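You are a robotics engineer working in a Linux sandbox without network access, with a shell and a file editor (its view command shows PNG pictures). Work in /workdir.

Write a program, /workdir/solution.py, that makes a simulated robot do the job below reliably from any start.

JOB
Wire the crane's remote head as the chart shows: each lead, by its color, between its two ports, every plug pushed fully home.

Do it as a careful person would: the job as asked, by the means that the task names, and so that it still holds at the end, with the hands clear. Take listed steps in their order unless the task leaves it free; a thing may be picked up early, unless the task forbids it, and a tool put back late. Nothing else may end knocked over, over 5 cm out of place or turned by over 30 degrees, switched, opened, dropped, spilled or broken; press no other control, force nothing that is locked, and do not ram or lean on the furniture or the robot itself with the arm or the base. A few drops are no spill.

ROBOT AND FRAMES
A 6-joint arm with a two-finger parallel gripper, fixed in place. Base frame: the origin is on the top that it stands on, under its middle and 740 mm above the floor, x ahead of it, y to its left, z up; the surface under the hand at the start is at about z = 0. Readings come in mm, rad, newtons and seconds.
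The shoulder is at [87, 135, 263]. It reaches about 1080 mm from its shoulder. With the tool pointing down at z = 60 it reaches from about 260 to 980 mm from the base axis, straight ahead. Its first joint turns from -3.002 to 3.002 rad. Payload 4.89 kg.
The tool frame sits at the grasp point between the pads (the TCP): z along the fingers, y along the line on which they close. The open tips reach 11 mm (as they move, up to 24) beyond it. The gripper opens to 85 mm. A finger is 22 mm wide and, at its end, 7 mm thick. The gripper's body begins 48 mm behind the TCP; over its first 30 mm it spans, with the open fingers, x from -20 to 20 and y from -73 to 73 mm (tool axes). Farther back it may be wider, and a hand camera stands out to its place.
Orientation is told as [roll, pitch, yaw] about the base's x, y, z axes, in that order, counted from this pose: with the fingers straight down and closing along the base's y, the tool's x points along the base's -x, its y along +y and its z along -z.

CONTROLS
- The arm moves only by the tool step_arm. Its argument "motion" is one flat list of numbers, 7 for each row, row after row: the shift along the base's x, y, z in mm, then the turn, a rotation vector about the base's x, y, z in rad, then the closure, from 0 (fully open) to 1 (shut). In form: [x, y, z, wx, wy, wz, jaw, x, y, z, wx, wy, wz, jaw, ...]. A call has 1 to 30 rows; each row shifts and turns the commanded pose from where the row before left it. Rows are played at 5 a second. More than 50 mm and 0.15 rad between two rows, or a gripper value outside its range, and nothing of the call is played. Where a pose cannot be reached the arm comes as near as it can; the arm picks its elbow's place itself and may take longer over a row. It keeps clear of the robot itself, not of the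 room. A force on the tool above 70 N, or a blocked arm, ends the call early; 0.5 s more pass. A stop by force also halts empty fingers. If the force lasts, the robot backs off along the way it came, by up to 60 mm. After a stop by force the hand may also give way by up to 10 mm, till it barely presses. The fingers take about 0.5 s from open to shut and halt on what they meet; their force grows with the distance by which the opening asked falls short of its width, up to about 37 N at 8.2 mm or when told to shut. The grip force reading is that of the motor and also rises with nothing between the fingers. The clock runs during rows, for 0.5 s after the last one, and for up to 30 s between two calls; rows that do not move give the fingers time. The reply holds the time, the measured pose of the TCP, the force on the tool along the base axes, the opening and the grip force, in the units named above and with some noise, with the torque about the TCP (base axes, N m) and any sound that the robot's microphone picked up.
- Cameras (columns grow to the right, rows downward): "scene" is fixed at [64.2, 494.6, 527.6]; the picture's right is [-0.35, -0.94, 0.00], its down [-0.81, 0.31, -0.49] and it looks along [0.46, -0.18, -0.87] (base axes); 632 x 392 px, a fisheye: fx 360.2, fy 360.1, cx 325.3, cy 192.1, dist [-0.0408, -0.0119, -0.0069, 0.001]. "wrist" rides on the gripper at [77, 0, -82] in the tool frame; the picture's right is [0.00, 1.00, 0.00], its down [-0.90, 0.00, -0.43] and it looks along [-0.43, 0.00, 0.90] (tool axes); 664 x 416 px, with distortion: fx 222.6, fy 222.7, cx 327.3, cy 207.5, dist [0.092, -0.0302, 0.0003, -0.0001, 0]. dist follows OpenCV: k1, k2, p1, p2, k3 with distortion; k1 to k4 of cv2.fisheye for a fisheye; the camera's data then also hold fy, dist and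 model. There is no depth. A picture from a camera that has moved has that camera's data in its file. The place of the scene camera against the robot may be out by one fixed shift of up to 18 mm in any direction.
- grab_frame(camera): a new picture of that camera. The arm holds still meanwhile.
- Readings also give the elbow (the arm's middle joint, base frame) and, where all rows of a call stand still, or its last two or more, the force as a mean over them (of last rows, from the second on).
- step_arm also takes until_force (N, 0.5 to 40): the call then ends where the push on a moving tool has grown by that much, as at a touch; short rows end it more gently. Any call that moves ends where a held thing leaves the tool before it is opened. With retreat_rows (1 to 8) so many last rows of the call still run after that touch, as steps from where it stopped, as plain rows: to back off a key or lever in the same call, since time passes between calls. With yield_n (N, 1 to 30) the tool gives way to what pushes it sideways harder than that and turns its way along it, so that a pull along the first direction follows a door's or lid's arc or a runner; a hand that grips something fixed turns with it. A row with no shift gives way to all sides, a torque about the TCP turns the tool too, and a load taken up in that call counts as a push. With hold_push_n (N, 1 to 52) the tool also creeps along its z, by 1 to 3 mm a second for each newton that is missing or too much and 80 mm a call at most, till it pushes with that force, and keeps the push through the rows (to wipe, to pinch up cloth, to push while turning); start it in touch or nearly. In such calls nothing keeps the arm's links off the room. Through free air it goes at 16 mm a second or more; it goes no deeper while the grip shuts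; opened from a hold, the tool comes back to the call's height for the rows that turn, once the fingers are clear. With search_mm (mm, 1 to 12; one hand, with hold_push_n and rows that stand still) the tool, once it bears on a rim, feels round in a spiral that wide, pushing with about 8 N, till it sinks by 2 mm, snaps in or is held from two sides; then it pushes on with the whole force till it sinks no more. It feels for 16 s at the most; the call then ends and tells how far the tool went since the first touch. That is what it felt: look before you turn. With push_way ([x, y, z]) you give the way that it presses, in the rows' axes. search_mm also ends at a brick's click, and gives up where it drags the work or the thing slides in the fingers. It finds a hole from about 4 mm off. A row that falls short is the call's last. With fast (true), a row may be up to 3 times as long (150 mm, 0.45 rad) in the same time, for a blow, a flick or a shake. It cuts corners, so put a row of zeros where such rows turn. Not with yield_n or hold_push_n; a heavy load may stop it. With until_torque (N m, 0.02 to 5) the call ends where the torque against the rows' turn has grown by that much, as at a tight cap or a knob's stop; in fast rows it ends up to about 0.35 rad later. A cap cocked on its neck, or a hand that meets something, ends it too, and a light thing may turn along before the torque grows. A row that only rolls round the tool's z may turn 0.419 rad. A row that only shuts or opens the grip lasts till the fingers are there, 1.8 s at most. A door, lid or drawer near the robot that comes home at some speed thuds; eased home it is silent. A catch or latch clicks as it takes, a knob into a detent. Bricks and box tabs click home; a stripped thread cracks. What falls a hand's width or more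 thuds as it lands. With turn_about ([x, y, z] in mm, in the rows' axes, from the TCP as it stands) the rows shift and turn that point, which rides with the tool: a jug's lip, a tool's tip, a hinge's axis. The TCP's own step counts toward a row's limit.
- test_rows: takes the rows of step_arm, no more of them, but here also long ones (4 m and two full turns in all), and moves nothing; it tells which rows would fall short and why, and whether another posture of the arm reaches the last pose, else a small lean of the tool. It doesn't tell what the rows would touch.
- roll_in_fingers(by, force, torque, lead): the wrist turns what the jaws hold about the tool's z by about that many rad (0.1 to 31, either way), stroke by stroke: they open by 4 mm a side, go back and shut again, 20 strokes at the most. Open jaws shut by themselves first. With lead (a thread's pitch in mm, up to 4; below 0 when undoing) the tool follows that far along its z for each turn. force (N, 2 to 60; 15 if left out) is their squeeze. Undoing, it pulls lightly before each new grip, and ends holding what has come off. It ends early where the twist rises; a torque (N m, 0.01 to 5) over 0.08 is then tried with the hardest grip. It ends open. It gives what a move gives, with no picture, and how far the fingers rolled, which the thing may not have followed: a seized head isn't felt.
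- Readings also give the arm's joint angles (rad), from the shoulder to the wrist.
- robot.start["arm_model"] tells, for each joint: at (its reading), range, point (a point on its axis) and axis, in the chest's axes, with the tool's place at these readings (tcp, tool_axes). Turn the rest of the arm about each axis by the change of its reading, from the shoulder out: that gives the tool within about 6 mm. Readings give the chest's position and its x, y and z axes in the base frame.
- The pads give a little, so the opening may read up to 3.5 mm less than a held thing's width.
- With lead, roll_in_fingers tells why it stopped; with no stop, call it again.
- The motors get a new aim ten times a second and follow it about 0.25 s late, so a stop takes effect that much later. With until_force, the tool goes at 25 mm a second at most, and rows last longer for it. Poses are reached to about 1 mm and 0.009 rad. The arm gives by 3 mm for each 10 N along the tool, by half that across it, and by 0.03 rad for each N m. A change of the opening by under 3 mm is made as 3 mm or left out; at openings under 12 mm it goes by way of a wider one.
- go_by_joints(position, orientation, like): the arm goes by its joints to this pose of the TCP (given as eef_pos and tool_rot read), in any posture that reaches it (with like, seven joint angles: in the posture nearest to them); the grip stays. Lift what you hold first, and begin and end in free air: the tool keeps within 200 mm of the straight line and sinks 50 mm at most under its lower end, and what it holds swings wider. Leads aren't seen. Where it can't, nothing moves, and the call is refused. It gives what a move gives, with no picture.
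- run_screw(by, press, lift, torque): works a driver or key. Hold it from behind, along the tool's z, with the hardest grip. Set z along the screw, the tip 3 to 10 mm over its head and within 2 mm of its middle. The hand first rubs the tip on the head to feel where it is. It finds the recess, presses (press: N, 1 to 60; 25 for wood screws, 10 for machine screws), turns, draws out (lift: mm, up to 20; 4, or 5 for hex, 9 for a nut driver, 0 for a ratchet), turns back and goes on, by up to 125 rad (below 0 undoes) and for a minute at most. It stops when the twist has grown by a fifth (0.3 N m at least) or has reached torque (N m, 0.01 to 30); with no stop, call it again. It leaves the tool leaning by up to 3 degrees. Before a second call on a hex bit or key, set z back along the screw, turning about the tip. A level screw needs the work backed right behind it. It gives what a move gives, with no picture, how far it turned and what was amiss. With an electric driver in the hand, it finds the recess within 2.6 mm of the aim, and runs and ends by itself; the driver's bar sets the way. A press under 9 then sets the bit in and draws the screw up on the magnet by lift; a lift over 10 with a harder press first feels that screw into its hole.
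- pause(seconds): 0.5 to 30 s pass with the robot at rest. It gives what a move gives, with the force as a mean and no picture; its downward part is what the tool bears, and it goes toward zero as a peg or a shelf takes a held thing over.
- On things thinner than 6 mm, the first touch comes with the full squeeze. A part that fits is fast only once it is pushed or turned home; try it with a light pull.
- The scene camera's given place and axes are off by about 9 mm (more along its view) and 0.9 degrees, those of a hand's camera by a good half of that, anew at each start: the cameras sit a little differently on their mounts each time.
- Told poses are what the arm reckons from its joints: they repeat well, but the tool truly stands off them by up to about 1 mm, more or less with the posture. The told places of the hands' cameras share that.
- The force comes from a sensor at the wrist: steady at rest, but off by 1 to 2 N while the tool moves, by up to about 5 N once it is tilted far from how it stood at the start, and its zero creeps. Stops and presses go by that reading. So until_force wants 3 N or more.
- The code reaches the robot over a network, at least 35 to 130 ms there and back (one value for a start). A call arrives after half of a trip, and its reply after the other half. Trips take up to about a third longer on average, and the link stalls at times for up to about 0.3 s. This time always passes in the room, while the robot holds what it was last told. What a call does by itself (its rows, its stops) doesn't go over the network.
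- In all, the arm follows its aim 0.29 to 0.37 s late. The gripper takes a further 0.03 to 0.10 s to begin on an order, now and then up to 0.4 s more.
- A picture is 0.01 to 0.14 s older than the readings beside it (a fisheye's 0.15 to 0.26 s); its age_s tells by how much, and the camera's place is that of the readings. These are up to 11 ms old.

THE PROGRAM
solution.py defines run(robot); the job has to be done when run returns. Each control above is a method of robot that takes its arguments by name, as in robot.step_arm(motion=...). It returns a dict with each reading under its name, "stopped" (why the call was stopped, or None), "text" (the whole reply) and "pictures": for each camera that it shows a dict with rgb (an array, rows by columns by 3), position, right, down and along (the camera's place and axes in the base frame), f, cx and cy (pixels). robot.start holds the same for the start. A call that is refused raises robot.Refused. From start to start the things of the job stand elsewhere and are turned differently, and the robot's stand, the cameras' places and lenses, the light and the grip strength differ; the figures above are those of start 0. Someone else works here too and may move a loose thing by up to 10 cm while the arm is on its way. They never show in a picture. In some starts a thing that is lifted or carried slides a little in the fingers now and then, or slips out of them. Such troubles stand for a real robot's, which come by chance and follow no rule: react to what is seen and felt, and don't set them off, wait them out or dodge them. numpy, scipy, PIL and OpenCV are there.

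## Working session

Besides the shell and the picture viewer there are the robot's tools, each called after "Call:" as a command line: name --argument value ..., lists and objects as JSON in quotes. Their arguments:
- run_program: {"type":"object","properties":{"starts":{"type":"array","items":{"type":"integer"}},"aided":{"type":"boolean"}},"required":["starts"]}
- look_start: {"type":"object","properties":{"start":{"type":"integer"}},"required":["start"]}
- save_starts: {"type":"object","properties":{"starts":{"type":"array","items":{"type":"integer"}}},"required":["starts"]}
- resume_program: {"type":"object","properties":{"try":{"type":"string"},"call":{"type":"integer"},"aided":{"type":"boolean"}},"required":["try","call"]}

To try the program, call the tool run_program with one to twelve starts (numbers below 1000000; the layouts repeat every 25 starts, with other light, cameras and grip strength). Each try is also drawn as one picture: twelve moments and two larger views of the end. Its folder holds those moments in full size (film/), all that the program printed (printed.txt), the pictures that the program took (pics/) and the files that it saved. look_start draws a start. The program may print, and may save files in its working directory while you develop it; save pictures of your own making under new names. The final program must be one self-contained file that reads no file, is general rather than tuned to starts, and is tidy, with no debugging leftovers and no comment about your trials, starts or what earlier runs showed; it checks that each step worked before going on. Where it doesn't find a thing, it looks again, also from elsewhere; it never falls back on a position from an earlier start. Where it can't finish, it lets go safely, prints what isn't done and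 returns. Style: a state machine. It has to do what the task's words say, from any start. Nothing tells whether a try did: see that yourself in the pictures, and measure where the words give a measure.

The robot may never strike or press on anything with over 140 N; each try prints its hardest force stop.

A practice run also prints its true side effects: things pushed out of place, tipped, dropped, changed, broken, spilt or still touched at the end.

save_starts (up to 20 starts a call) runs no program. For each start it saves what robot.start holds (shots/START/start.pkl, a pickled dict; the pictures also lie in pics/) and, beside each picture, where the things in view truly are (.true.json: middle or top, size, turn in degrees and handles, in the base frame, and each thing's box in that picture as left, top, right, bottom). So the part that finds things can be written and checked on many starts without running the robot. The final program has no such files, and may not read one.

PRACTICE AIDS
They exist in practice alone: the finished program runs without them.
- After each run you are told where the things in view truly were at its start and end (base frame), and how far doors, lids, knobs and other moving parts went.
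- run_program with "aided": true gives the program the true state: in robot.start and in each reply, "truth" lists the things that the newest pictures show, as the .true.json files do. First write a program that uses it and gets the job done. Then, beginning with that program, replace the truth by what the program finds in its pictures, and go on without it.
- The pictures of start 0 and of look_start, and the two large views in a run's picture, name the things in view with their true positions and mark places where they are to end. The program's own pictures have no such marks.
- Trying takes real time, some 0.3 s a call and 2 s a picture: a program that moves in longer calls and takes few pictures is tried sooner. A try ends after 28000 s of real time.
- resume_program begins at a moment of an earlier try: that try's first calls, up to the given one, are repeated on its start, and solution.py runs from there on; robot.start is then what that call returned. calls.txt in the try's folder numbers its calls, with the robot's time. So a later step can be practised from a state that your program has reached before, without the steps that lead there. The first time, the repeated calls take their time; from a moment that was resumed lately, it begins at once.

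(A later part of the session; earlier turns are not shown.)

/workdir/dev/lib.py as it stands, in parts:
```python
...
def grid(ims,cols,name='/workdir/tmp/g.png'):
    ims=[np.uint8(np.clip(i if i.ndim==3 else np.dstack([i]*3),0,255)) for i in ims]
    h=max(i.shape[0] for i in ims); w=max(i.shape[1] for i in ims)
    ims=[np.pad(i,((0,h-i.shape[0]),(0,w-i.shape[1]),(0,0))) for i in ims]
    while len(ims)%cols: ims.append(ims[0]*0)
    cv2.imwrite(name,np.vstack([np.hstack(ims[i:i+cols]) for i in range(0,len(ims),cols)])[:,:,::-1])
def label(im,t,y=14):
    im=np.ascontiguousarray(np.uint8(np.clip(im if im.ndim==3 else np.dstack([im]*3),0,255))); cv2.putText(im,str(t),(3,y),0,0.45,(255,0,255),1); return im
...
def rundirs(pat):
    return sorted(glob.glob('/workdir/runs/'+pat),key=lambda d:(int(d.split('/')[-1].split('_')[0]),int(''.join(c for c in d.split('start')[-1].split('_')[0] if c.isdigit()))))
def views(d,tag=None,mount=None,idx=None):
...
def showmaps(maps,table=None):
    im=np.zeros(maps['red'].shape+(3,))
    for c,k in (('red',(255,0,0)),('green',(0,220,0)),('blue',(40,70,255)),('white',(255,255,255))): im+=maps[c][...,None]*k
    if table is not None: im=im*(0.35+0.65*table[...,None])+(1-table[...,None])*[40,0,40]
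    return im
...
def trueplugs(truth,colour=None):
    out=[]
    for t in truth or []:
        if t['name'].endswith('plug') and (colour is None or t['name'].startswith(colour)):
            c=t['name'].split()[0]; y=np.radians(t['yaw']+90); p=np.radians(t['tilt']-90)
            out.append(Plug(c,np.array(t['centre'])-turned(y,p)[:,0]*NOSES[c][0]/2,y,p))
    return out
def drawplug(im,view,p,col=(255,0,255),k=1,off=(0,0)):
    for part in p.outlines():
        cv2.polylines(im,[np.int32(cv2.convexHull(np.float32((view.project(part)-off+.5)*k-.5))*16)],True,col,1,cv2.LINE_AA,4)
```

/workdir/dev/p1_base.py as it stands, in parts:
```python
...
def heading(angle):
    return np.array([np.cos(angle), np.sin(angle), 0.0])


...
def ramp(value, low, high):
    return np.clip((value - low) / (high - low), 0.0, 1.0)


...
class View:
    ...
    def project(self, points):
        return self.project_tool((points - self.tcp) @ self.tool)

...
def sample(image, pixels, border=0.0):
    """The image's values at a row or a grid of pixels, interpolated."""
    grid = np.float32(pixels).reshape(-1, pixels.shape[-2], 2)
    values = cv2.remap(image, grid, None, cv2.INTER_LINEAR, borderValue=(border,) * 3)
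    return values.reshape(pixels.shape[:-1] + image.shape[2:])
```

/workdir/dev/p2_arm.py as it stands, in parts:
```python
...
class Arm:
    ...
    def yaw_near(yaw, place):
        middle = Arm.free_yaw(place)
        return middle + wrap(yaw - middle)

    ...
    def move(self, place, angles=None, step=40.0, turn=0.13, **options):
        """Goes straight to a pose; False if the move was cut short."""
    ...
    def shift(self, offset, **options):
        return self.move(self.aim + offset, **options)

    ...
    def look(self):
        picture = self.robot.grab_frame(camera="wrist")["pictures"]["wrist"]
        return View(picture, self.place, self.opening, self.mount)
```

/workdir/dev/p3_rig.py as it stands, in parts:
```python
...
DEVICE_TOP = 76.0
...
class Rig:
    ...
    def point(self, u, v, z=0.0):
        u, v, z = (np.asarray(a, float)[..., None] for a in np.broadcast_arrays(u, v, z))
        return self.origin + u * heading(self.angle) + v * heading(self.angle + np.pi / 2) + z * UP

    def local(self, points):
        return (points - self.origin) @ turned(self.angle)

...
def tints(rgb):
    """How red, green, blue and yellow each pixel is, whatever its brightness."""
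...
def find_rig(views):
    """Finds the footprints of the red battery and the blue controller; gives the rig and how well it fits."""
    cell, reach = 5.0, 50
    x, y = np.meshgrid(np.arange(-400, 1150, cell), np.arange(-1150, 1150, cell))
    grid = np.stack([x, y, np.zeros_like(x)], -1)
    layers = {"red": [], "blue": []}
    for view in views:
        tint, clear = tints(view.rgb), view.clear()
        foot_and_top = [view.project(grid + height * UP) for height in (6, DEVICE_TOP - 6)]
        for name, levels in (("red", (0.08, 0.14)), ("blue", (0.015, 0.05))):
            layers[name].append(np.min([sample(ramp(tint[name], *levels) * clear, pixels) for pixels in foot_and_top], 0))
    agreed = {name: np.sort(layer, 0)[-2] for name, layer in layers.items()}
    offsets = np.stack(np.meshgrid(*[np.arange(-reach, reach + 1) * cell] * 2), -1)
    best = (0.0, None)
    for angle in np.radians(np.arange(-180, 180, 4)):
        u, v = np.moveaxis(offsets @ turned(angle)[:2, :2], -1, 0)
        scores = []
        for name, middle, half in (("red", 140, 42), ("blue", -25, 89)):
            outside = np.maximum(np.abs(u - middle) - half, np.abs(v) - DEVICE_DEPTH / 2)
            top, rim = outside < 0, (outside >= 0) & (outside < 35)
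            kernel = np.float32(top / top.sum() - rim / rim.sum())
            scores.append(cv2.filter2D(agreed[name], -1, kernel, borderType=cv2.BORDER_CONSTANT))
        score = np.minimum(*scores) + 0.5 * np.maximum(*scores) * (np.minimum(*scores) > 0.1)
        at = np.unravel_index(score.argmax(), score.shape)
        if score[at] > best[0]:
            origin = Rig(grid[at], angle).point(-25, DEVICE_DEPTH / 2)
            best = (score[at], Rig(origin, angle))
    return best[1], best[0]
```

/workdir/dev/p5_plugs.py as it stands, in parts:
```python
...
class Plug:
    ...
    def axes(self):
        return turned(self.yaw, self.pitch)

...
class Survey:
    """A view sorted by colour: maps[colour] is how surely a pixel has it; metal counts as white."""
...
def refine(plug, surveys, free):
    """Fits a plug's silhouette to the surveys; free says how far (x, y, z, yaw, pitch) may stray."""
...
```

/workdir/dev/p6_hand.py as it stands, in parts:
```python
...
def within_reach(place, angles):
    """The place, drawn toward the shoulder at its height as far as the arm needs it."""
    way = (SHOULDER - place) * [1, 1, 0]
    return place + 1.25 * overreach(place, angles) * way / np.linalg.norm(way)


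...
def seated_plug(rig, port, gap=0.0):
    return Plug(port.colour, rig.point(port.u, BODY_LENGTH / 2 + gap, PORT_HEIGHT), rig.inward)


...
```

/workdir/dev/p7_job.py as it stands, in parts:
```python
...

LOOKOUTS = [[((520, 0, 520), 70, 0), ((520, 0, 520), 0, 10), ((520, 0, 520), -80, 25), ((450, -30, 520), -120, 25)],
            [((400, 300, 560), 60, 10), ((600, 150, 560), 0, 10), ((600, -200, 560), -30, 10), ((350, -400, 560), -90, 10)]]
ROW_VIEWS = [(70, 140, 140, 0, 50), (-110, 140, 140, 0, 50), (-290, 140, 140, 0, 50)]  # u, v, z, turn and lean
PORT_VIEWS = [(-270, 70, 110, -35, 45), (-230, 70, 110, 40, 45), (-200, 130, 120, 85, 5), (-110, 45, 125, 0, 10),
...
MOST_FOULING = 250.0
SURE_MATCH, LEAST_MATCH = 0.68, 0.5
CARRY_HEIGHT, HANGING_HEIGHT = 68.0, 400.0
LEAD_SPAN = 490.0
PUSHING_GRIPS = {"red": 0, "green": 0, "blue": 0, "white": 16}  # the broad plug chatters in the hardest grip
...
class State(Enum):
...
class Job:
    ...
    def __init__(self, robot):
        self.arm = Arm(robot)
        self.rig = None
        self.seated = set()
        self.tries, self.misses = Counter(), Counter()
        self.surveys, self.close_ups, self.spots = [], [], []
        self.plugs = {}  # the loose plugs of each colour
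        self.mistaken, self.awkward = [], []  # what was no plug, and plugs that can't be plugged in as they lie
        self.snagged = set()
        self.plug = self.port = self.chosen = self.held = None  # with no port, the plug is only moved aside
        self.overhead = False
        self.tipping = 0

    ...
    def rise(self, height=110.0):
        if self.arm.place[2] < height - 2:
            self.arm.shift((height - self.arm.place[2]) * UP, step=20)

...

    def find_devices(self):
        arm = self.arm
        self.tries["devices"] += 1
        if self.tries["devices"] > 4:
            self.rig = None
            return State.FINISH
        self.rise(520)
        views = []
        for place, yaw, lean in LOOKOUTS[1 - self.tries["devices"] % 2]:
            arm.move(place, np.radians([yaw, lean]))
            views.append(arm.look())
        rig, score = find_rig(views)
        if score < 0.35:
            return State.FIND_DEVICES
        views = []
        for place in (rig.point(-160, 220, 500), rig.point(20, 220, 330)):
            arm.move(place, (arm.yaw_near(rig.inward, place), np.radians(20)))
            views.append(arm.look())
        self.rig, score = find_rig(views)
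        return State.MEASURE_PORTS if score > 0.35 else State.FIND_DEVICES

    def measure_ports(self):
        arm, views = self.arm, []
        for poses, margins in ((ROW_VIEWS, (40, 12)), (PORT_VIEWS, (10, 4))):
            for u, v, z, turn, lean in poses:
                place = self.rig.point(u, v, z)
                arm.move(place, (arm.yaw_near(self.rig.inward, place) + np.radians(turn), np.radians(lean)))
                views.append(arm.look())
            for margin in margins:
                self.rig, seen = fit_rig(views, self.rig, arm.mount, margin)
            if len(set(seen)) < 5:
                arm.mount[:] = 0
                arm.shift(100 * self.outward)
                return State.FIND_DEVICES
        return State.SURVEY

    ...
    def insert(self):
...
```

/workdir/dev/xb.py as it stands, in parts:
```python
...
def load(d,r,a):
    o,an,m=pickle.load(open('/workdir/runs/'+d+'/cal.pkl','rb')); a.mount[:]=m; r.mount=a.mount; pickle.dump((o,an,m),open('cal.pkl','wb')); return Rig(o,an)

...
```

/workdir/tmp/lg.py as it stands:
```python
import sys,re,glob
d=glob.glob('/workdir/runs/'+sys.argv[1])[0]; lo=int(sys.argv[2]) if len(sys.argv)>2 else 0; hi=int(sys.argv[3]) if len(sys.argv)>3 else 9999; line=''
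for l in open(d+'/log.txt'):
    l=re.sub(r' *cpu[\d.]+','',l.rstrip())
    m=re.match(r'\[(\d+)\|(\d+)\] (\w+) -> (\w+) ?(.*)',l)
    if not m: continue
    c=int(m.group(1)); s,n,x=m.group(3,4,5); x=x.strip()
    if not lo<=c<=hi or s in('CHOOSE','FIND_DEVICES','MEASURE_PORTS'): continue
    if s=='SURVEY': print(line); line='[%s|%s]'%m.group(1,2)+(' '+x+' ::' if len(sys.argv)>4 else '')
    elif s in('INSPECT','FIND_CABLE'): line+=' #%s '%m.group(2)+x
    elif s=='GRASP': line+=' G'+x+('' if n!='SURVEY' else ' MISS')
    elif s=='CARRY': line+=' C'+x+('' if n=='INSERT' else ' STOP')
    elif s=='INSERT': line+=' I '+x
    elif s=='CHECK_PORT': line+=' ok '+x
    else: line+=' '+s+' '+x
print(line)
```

View /workdir/tmp/g.png

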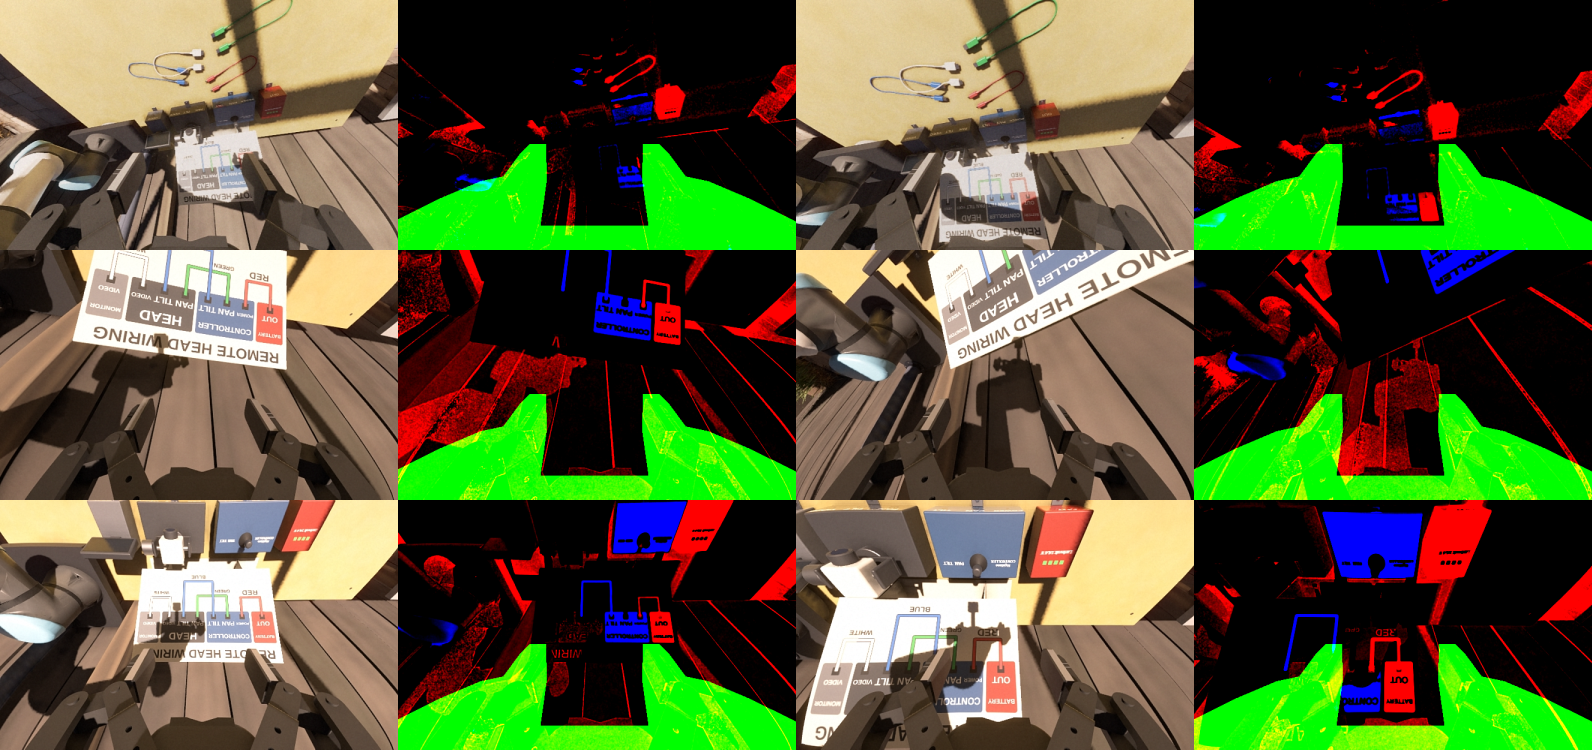

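```bash
cd /workdir && python - <<'E'
s=open('dev/p3_rig.py').read()
old=s[s.index('    for view in views:\n        tint, clear'):s.index('    agreed =')]
new='''    for view in views:
        tint, clear = tints(view.rgb), view.clear()
        foot, top = (view.project(grid + height * UP) for height in (6, DEVICE_TOP - 4))
        for name, levels in (("red", (0.08, 0.14)), ("blue", (0.015, 0.05))):
            coloured = ramp(tint[name], *levels) * clear
            table = ramp(tint["yellow"], 0.04, 0.08) * clear * (1 - coloured)
            layers[name].append(sample(coloured, top) * (1 - sample(table, foot)))
'''
s=s.replace(old,new)
open('dev/p3_rig.py','w').write(s)
E
python tmp/fr.py 14;  python - <<'E'
import sys; sys.path.insert(0,'/workdir')
from dev.lib import *
ims=[]
for d in ('037_start130','037_start135','032_start26'):
    V=views('/workdir/runs/'+d,idx=range(4))
    ims+=[v.rgb for v in V]
grid([cv2.resize(np.uint8(i),None,fx=.6,fy=.6,interpolation=cv2.INTER_AREA) for i in ims],4)
E
```

```text
47
min [ -57.01 -291.04   -5.98    0.27  -12.65  -15.15   -3.97    0.49]
mean [-13.86  -7.25  -1.13   0.82  -1.23   1.98   0.48   1.14]
max [19.85 21.38  2.03  1.19 11.76 17.36  2.07  1.25]
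022_start6 [ 13.61  -8.08   1.04   1.13   6.55 -15.15   1.04   1.18]
031_start23 [-57.01   4.15  -2.05   0.58  -1.11  17.36   1.95   1.14]
032_start26 [-2.72 -0.24 -1.97  0.42 -1.84 -6.98  2.03  0.49]
037_start130 [  19.85 -291.04    0.07    0.27   -0.48   -6.07    0.07    1.13]
```

View /workdir/tmp/g.png

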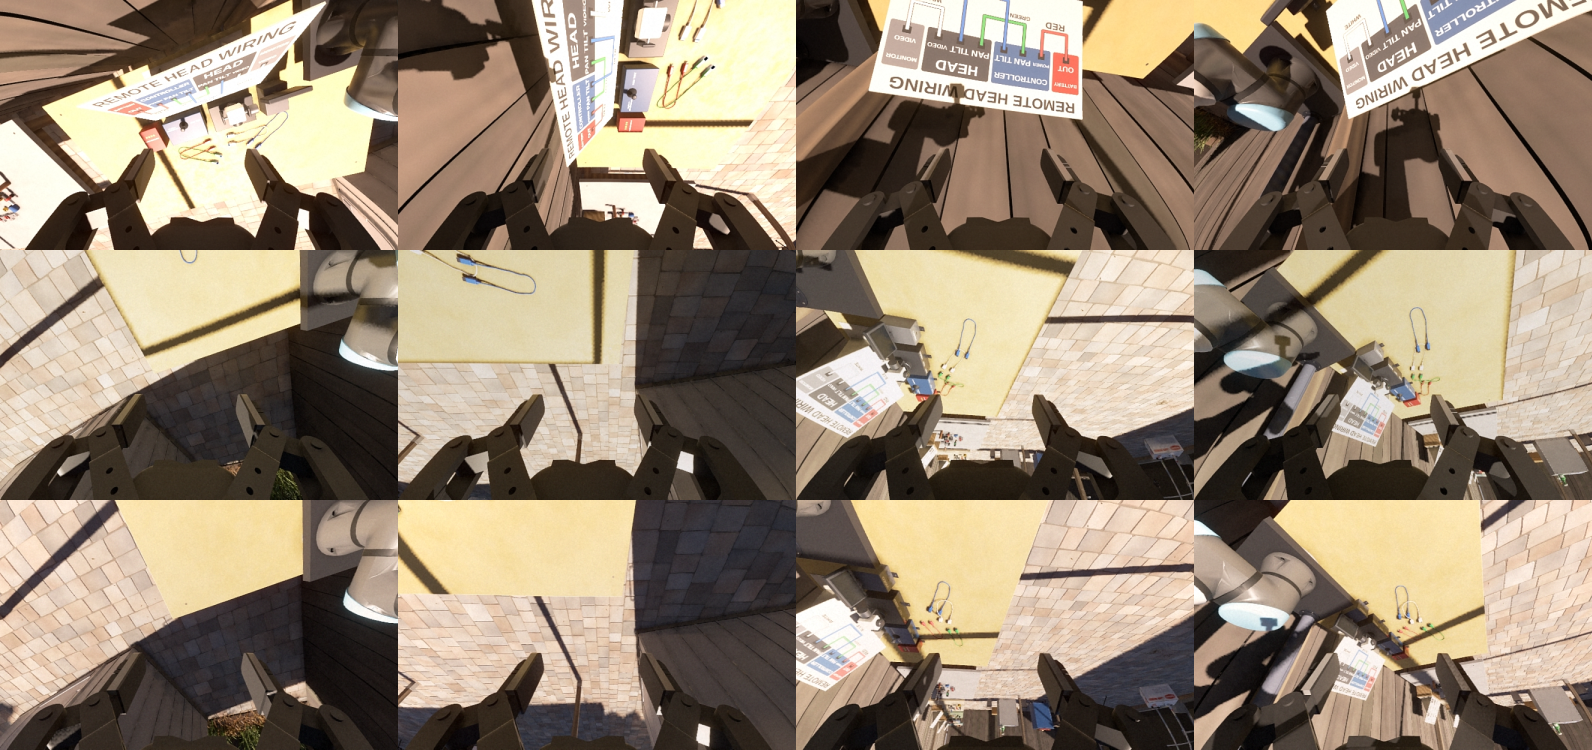

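```bash
cd /workdir && python - <<'E'
s=open('dev/p7_job.py').read()
old=s[s.index('    def find_devices(self):'):s.index('    def measure_ports(self):')]
new='''    def find_devices(self):
        """Looks round from high up, then makes sure of the row from in front of it."""
        arm = self.arm
        self.rig = None
        self.tries["devices"] += 1
        if self.tries["devices"] > 4:
            return State.FINISH
        self.rise(520)
        for place, yaw, lean in LOOKOUTS[1 - self.tries["devices"] % 2]:
            arm.move(place, np.radians([yaw, lean]))
            self.overviews.append(arm.look())
        rig, score = find_rig(self.overviews[-8:])
        for _ in range(3):
            if score < LEAST_RIG_SCORE:
                break
            views = []
            for place in (rig.point(-160, 220, 480), rig.point(20, 200, 460)):
                angles = (arm.yaw_near(rig.inward, place), np.radians(15))
                arm.move(within_reach(place, angles), angles)
                views.append(arm.look())
            guess, (rig, score) = rig, find_rig(views)
            if score > LEAST_RIG_SCORE and np.linalg.norm(rig.origin - guess.origin) < 80:
                self.rig = rig
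                return State.MEASURE_PORTS
        return State.FIND_DEVICES

'''
s=s.replace(old,new)
s=s.replace("self.surveys, self.close_ups, self.spots = [], [], []","self.overviews, self.surveys, self.close_ups, self.spots = [], [], [], []")
s=s.replace("SURE_MATCH, LEAST_MATCH = 0.68, 0.5\n","SURE_MATCH, LEAST_MATCH = 0.68, 0.5\nLEAST_RIG_SCORE = 0.25\n")
old=s[s.index('LOOKOUTS = '):s.index('ROW_VIEWS =')]
new='''LOOKOUTS = [  # two rounds of place, yaw and lean
    [((520, 0, 520), 70, 0), ((520, 0, 520), 0, 10), ((520, 0, 520), -80, 25), ((450, -30, 520), -120, 25)],
    [((450, -450, 520), -100, 10), ((620, -200, 520), -40, 0), ((650, 300, 520), 0, 0), ((480, 420, 520), 30, 10)]]
'''
s=s.replace(old,new)
s=s.replace("                arm.shift(100 * self.outward)\n                return State.FIND_DEVICES","                arm.move(arm.aim + 100 * self.outward, (arm.angles[0], 0.0))\n                return State.FIND_DEVICES")
open('dev/p7_job.py','w').write(s)
E
python tmp/lg.py 037_start129 | cut -c1-230 | head -120
```

```text
[33|16] #20 R(79,98,6) h-114 m0.90 >165 {FL-33 b0 op28 sw114 f0 c8} Gw13.2 C(1.9,-0.2,-0.3) p0 I 1.4:12S ok 
[74|26] #29 R(80,152,6) h-59 m0.84 >60 {FL-33 r-13 b0 op28 sw59 f60 c76} Gw13.6 C(1.9,-0.5,-0.6) p-1 y-2 I 0.6:12 ok 
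[111|35] #39 W(-135,67,6) h84 m0.91 >-390 {L0 b4 op36 sw-84 f0 c6} Gw20.8 C(0.1,-0.4,0.5) p0 I -1.8:9(-1,6) ok 
[153|45] #55 G(-50,127,7) h-90 m0.87 >0 {FL-33 b0 op30 sw90 f0 c30} Gw15.2 C(2.2,-0.6,0.7) p0 I 1.7:11 ok 
[205|61] #64 G(-50,179,7) h-89 m0.90 >-155 {FL-33 b0 op30 sw89 f0 c65} Gw15.2 C(2.2,-0.5,0.7) p0 I 1.2:12S ok 
[243|70] #80 B(-258,159,7) h74 m0.88 >-60 HIGH {L0 b1 hi op24 sw-74 f152 c32} Gw15.2 C(0.6,-0.6,-0.8) p5 I 0.2:10S ok 
[298|86] #89 B(-286,138,7) h59 m0.74 ERR(54,222,0) dy173 tp0 >-215 {FL-33 b8 hi op30 sw-59 f32 c53} Gw21.2 PUT_DOWN to(-225,138)
[323|93] #96 W(-215,137,6) h64 m0.91 >-275 {L0 b4 op36 sw-64 f0 c25} Gw20.8 C(0.8,-0.8,-0.3) p0 I -0.3:13 ok 
[362|102] #105 B(-143,318,7) h-115 m0.86 ERR(-3,-0,0) dy-1 tp0 >-215 {FL-33 b0 op30 sw115 f0 c122} Gw15.2 C(2.8,0.0,0.2) p0 I 2.5:10S ok 
[399|111] PRESS_HOME  CHECK_ALL seated?-390 False m0.29(-1,2,0) true(-0,-0,-0) seated?-390 False m0.27(1,2,0) true(-0,-0,-0)
[495|123] #132 W(-115,42,10) h-172 m0.58 ERR(-27,161,-29) dy-172 tp1 >-390 #135 Wc(-309,165,2) h-164 >aside {L0 b0 op22 f0 c29} Gw2.8 PUT_DOWN to(-233,189)
[538|138] #147 Wc(-323,100,2) h-145 >aside {L0 b0 op22 f0 c24} Gw2.8 PUT_DOWN to(-323,180)
[576|150] CHECK_ALL seated?-275 False m0.03(1,-8,0) true(-115,-0,-0) seated?-275 False m0.03(-0,-8,0) true(-115,-0,-0)
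[598|161] #170 W(-289,160,7) h72 m0.56 p3 ERR(0,0,1) dy1 tp0 >-275 HIGH {L20 b2 op36 sw-72 f0 c32} Gw21.2 C(1.1,-0.6,-0.8) p-4 I 0.2:15 ok 
[653|176] CHECK_ALL 
[673|186] #189 W(-273,378,6) h-159 m0.90 >-390 {FL-33 b0 op36 sw159 f0 c55} Gw20.8 C(1.4,-0.3,-0.3) p3 I -0.1:14 ok seated?-390 False m0.35(-1,2,0) true(-0,-0,-0) seated?-390 False m0.29(1,2,0) true(-0,-0,-0)
[713|196] #199 W(-112,44,6) h-171 m0.77 ERR(-28,163,-34) dy-171 tp-1 >-390 #208 Wc(-276,54,34) h-173 >aside {FL0 b0 op22 f5 c7} Gw2.8 PUT_DOWN to(-230,197)
[758|211] CHECK_ALL seated?-275 False m0.02(1,-9,0) true(-115,-0,-0) seated?-275 False m0.04(0,-7,0) true(-115,-0,-0)
[780|222] #231 W(-216,165,10) h24 m0.92 p-9 >-275 HIGH {L0 b4 op36 sw-24 f0 c31} Gw20.8 C STOP PUT_DOWN to(-265,129)
[818|235] CHECK_ALL 
[836|244] #255 W(-263,138,11) h-8 m0.87 p-13 >-275 HIGH {L20 b2 op36 sw8 f0 c78} Gw21.2 C(1.4,0.0,-1.3) p0 I 0.5:13 ok seated?-275 True m0.62(0,2,0) true(-0,-0,-0)
[894|261] #264 W(-307,379,6) h-158 m0.86 ERR(1,-1,-0) dy-1 tp3 >-390 {FL-33 b0 op36 sw158 f0 c58} Gw21.2 C(1.5,-0.4,0.1) p2 I 0.0:14 ok 
[932|270] PRESS_HOME  CHECK_ALL seated?-390 False m0.44(-1,2,0) true(-0,-0,-0) seated?-390 False m0.36(1,2,0) true(-0,-0,-0)
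[1028|282] #291 Wc(-316,165,2) h-141 >aside {FL0 b0 op22 f23 c29} Gw3.2 PUT_DOWN to(-240,190)
[1063|294] #303 Wc(-287,173,2) h-159 >aside {FL0 b0 op22 f0 c32} Gw3.6 PUT_DOWN to(-229,192)
[1098|306] #315 Wc(-284,169,2) h-175 >aside {FL0 b0 op22 f1 c30} Gw3.2 PUT_DOWN to(-385,169)
[1135|318] #327 W(-270,17,10) h137 m0.51 ERR(1,9,-28) dy125 tp4 >-390 #330 Wc(-304,126,2) h-180 >aside {FL0 b0 op22 f0 c24} Gw2.8 PUT_DOWN to(-239,173)
[1181|333] CHECK_ALL seated?-275 False m0.39(-0,7,0) true(-14,9,-33) seated?-275 False m0.14(-7,-7,0) true(-14,9,-33)
[1203|344] #353 Wc(-344,149,26) h-160 >aside {FL0 b0 op22 f402 c50} Gw3.2 PUT_DOWN to(-369,225)
[1238|356] CHECK_ALL 
[1256|365] #374 Wc(210,130,0) h90 >aside {none of 0}
[1280|377] PRESS_HOME  CHECK_ALL  FINISH 
```

```bash
cd /workdir && grep -n "PIC 11[1-9]\|PIC 19[0-5]\|PIC 27[0-5]" runs/037_start129/moves.txt | head -30; python - <<'E'
import sys; sys.path.insert(0,'/workdir')
from dev.lib import *
d='/workdir/runs/037_start129'
o,a,m=pickle.load(open(d+'/cal.pkl','rb')); rig=Rig(o,a)
ims=[]
for v in views(d,idx=[40,111,114,115,190,191,270,273,274]):
    s=Survey(v,rig); p=seated_plug(rig,PORTS[7]); f=refine(p,[s],(3,3,0,.05,0))
    c=np.int32(v.project(p.centre)); x0,y0=max(0,c[0]-80),max(0,c[1]-60)
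    for im in (v.rgb,showmaps(s.maps,s.table)):
        cr=cv2.resize(np.uint8(np.clip(im[y0:y0+120,x0:x0+160],0,255)),None,fx=2,fy=2); 
        if im is not v.rgb: drawplug(cr,v,f,k=2,off=(x0,y0))
        ims.append(label(cr,'%d %s %.2f'%(v.i,v.tag,f.match)))
grid(ims,4)
E
```

```text
473:473 PIC 111 CHECK_ALL
475:475 PIC 112 CHECK_ALL
477:477 PIC 113 CHECK_ALL
479:479 PIC 114 CHECK_ALL
481:481 PIC 115 CHECK_ALL
483:483 PIC 116 CHECK_ALL
485:485 PIC 117 CHECK_ALL
487:487 PIC 118 CHECK_ALL
489:489 PIC 119 CHECK_ALL
683:683 PIC 190 INSPECT
685:685 PIC 191 INSPECT
689:689 PIC 192 GRASP
696:696 PIC 193 CARRY
711:711 PIC 194 CHECK_PORT
713:713 PIC 195 CHECK_PORT
1006:1006 PIC 270 CHECK_ALL
1008:1008 PIC 271 CHECK_ALL
1010:1010 PIC 272 CHECK_ALL
1012:1012 PIC 273 CHECK_ALL
1014:1014 PIC 274 CHECK_ALL
1016:1016 PIC 275 CHECK_ALLTraceback (most recent call last):
  File "<stdin>", line 10, in <module>
cv2.error: OpenCV(4.12.0) /io/opencv/modules/imgproc/src/resize.cpp:4208: error: (-215:Assertion failed) !ssize.empty() in function 'resize'
```

View /workdir/tmp/g.png

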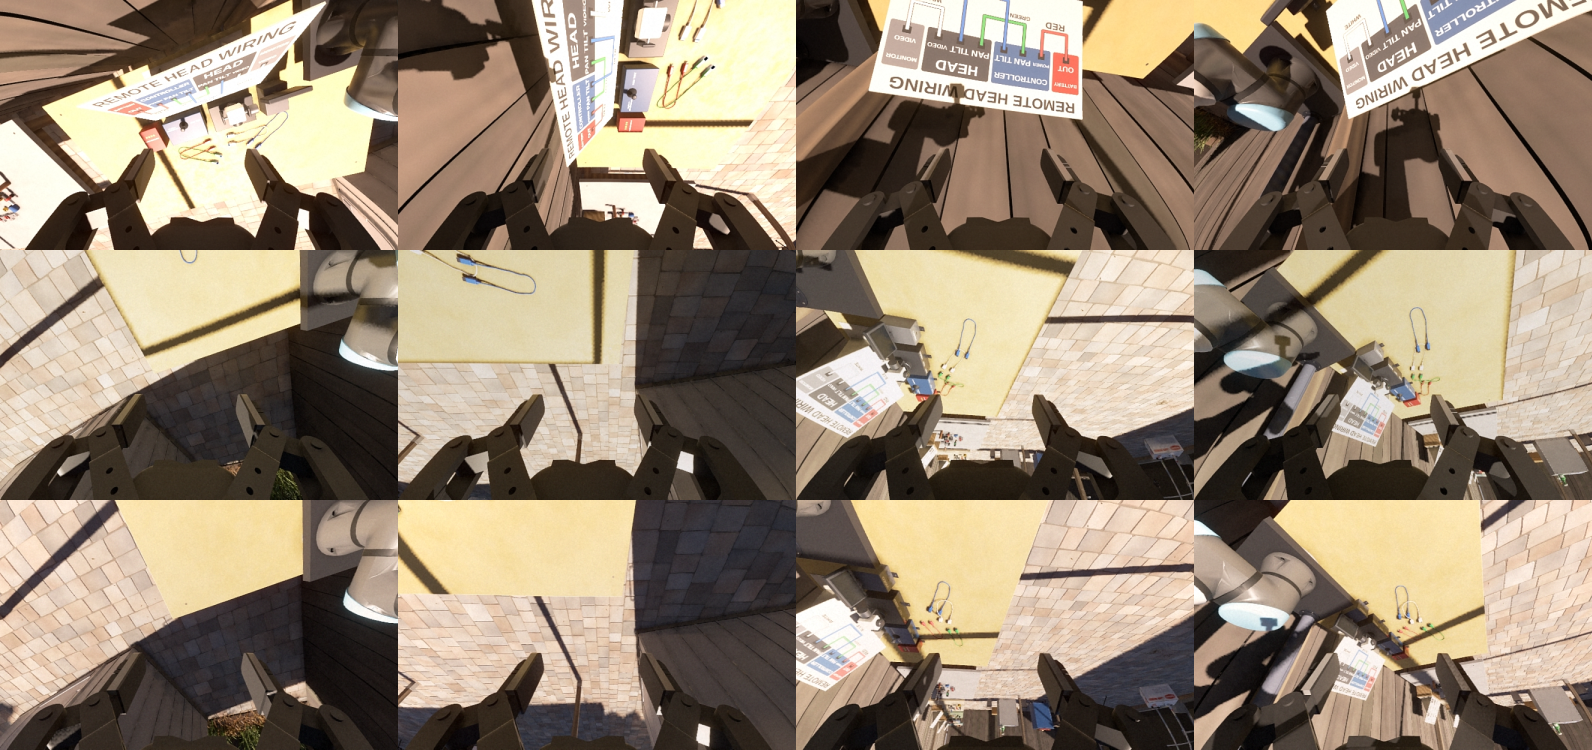

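```bash
cd /workdir && cat > tmp/seat.py <<'E'
import sys; sys.path.insert(0,'/workdir')
from dev.lib import *
d='/workdir/runs/'+sys.argv[1]; port=PORTS[int(sys.argv[2])]
o,a,m=pickle.load(open(d+'/cal.pkl','rb')); rig=Rig(o,a)
ims=[]
for v in views(d,idx=[int(x) for x in sys.argv[3].split(',')]):
    s=Survey(v,rig); p=seated_plug(rig,port); 
    c=np.int32(v.project(p.centre)); x0,y0=max(0,c[0]-80),max(0,c[1]-60)
    if not(0<c[0]<660 and 0<c[1]<400): continue
    f=refine(p,[s],(3,3,0,.05,0))
    for im in (v.rgb,showmaps(s.maps,s.table)):
        cr=cv2.resize(np.uint8(np.clip(im[y0:y0+120,x0:x0+160],0,255)),None,fx=2,fy=2); 
        if im is not v.rgb: drawplug(cr,v,f,k=2,off=(x0,y0))
        ims.append(label(cr,'%d %s %.2f'%(v.i,v.tag,f.match)))
grid(ims,4)
E
python tmp/seat.py 037_start129 7 41,111,114,115,194,195,270,273
```

```text
(no output)
```

View /workdir/tmp/g.png

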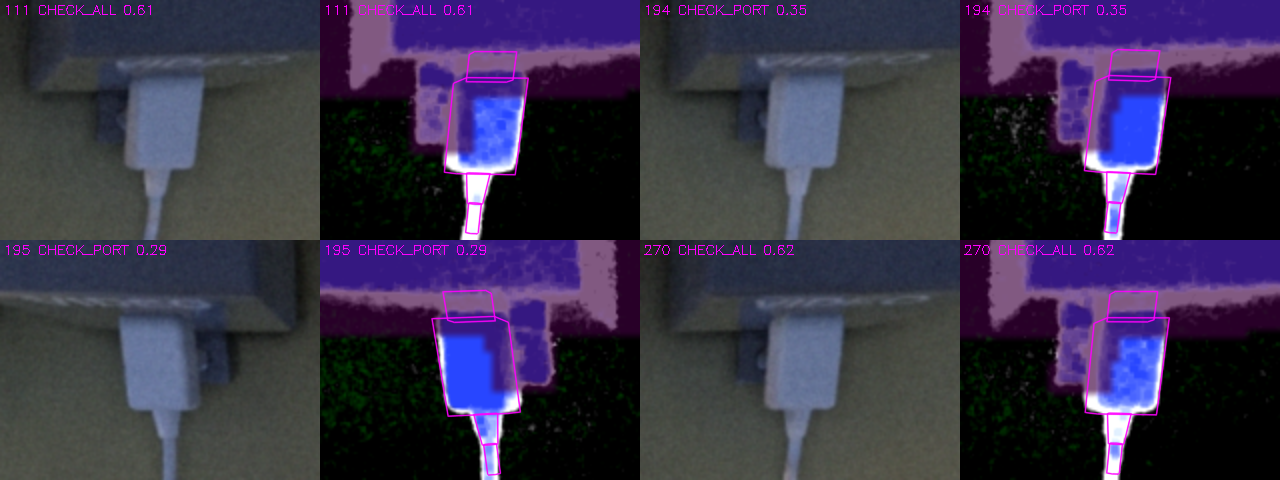

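```bash
cd /workdir && cat > tmp/cs.py <<'E'
import sys; sys.path.insert(0,'/workdir')
from dev.lib import *
ds={}
for d in rundirs('0*start*'):
    if os.path.exists(d+'/meta.pkl') and os.path.exists(d+'/cal.pkl') and 'from' not in d and int(d.split('/')[-1][:3])>=26: ds[d.split('start')[-1]]=d
rows=[]
for k,d in ds.items():
    try: o,a,m=pickle.load(open(d+'/cal.pkl','rb'))
    except Exception: continue
    rig=Rig(o,a); meta=pickle.load(open(d+'/meta.pkl','rb'))
    idx=[i for i,x in enumerate(meta) if x['truth'] and x['tag'] in('SURVEY','INSPECT','CHECK_ALL','CHECK_PORT')][::3]
    if not idx: continue
    for v in views(d,idx=set(idx),mount=m):
        clear=v.clear(); img=np.float32(v.rgb)
        for c in ('white','blue'):
            for p in trueplugs(v.truth,c):
                if np.linalg.norm(p.centre-v.place)>330: continue
                top=p.centre+np.array([[x,y,5.5] for x in(-10,-5,0,5,10) for y in(-3,0,3)])@p.axes.T
                px=v.project(top)
                if sample(clear,px).min()<1: continue
                ring=p.centre*[1,1,0]+np.array([r*heading(t) for r in(32,40) for t in np.arange(24)*np.pi/12]); ring=ring[rig.local(ring)[:,1]>30]
                rp=v.project(ring); rp=rp[sample(clear,rp)>.99]
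                if len(rp)<10: continue
                rows.append([int(k),v.i,c=='blue',*np.median(sample(img,px),0),*np.median(sample(img,rp),0)])
np.save('tmp/cs.npy',np.array(rows,float)); print(len(rows))
E
python tmp/cs.py; cat > tmp/cs2.py <<'E'
import numpy as np,cv2
A=np.load('/workdir/tmp/cs.npy'); isb=A[:,2]>0; r,g,b,R,G,B=A[:,3:].T
def plot(x,y,xr,yr,name):
    im=np.full((500,600,3),255,np.uint8)
    for xx,yy,bb in zip(x,y,isb):
        cv2.circle(im,(int((xx-xr[0])/(xr[1]-xr[0])*600),int(500-(yy-yr[0])/(yr[1]-yr[0])*500)),1,(255,0,0) if bb else (0,0,255),-1)
    for t in np.linspace(*xr,7): cv2.putText(im,'%.2f'%t,(int((t-xr[0])/(xr[1]-xr[0])*600),495),0,.35,(0,0,0))
    for t in np.linspace(*yr,8): cv2.putText(im,'%.2f'%t,(2,int(500-(t-yr[0])/(yr[1]-yr[0])*500)),0,.35,(0,0,0))
    cv2.putText(im,name,(200,15),0,.5,(0,0,0)); return im
f=(b-r)/(b+r+60); F=(B-R)/(B+R+60)
cv2.imwrite('/workdir/tmp/g.png',np.vstack([np.hstack([plot(g,f,(0,300),(-.2,.5),'f vs green'),plot(F,f,(-.4,.2),(-.2,.5),'f vs table f')]),np.hstack([plot(g/G,f,(0,3),(-.2,.5),'f vs g/G'),plot(r/R,f-F,(0,3),(-.1,.6),'f-F vs r/R')])]))
E
python tmp/cs2.py
```

```text
1698
```

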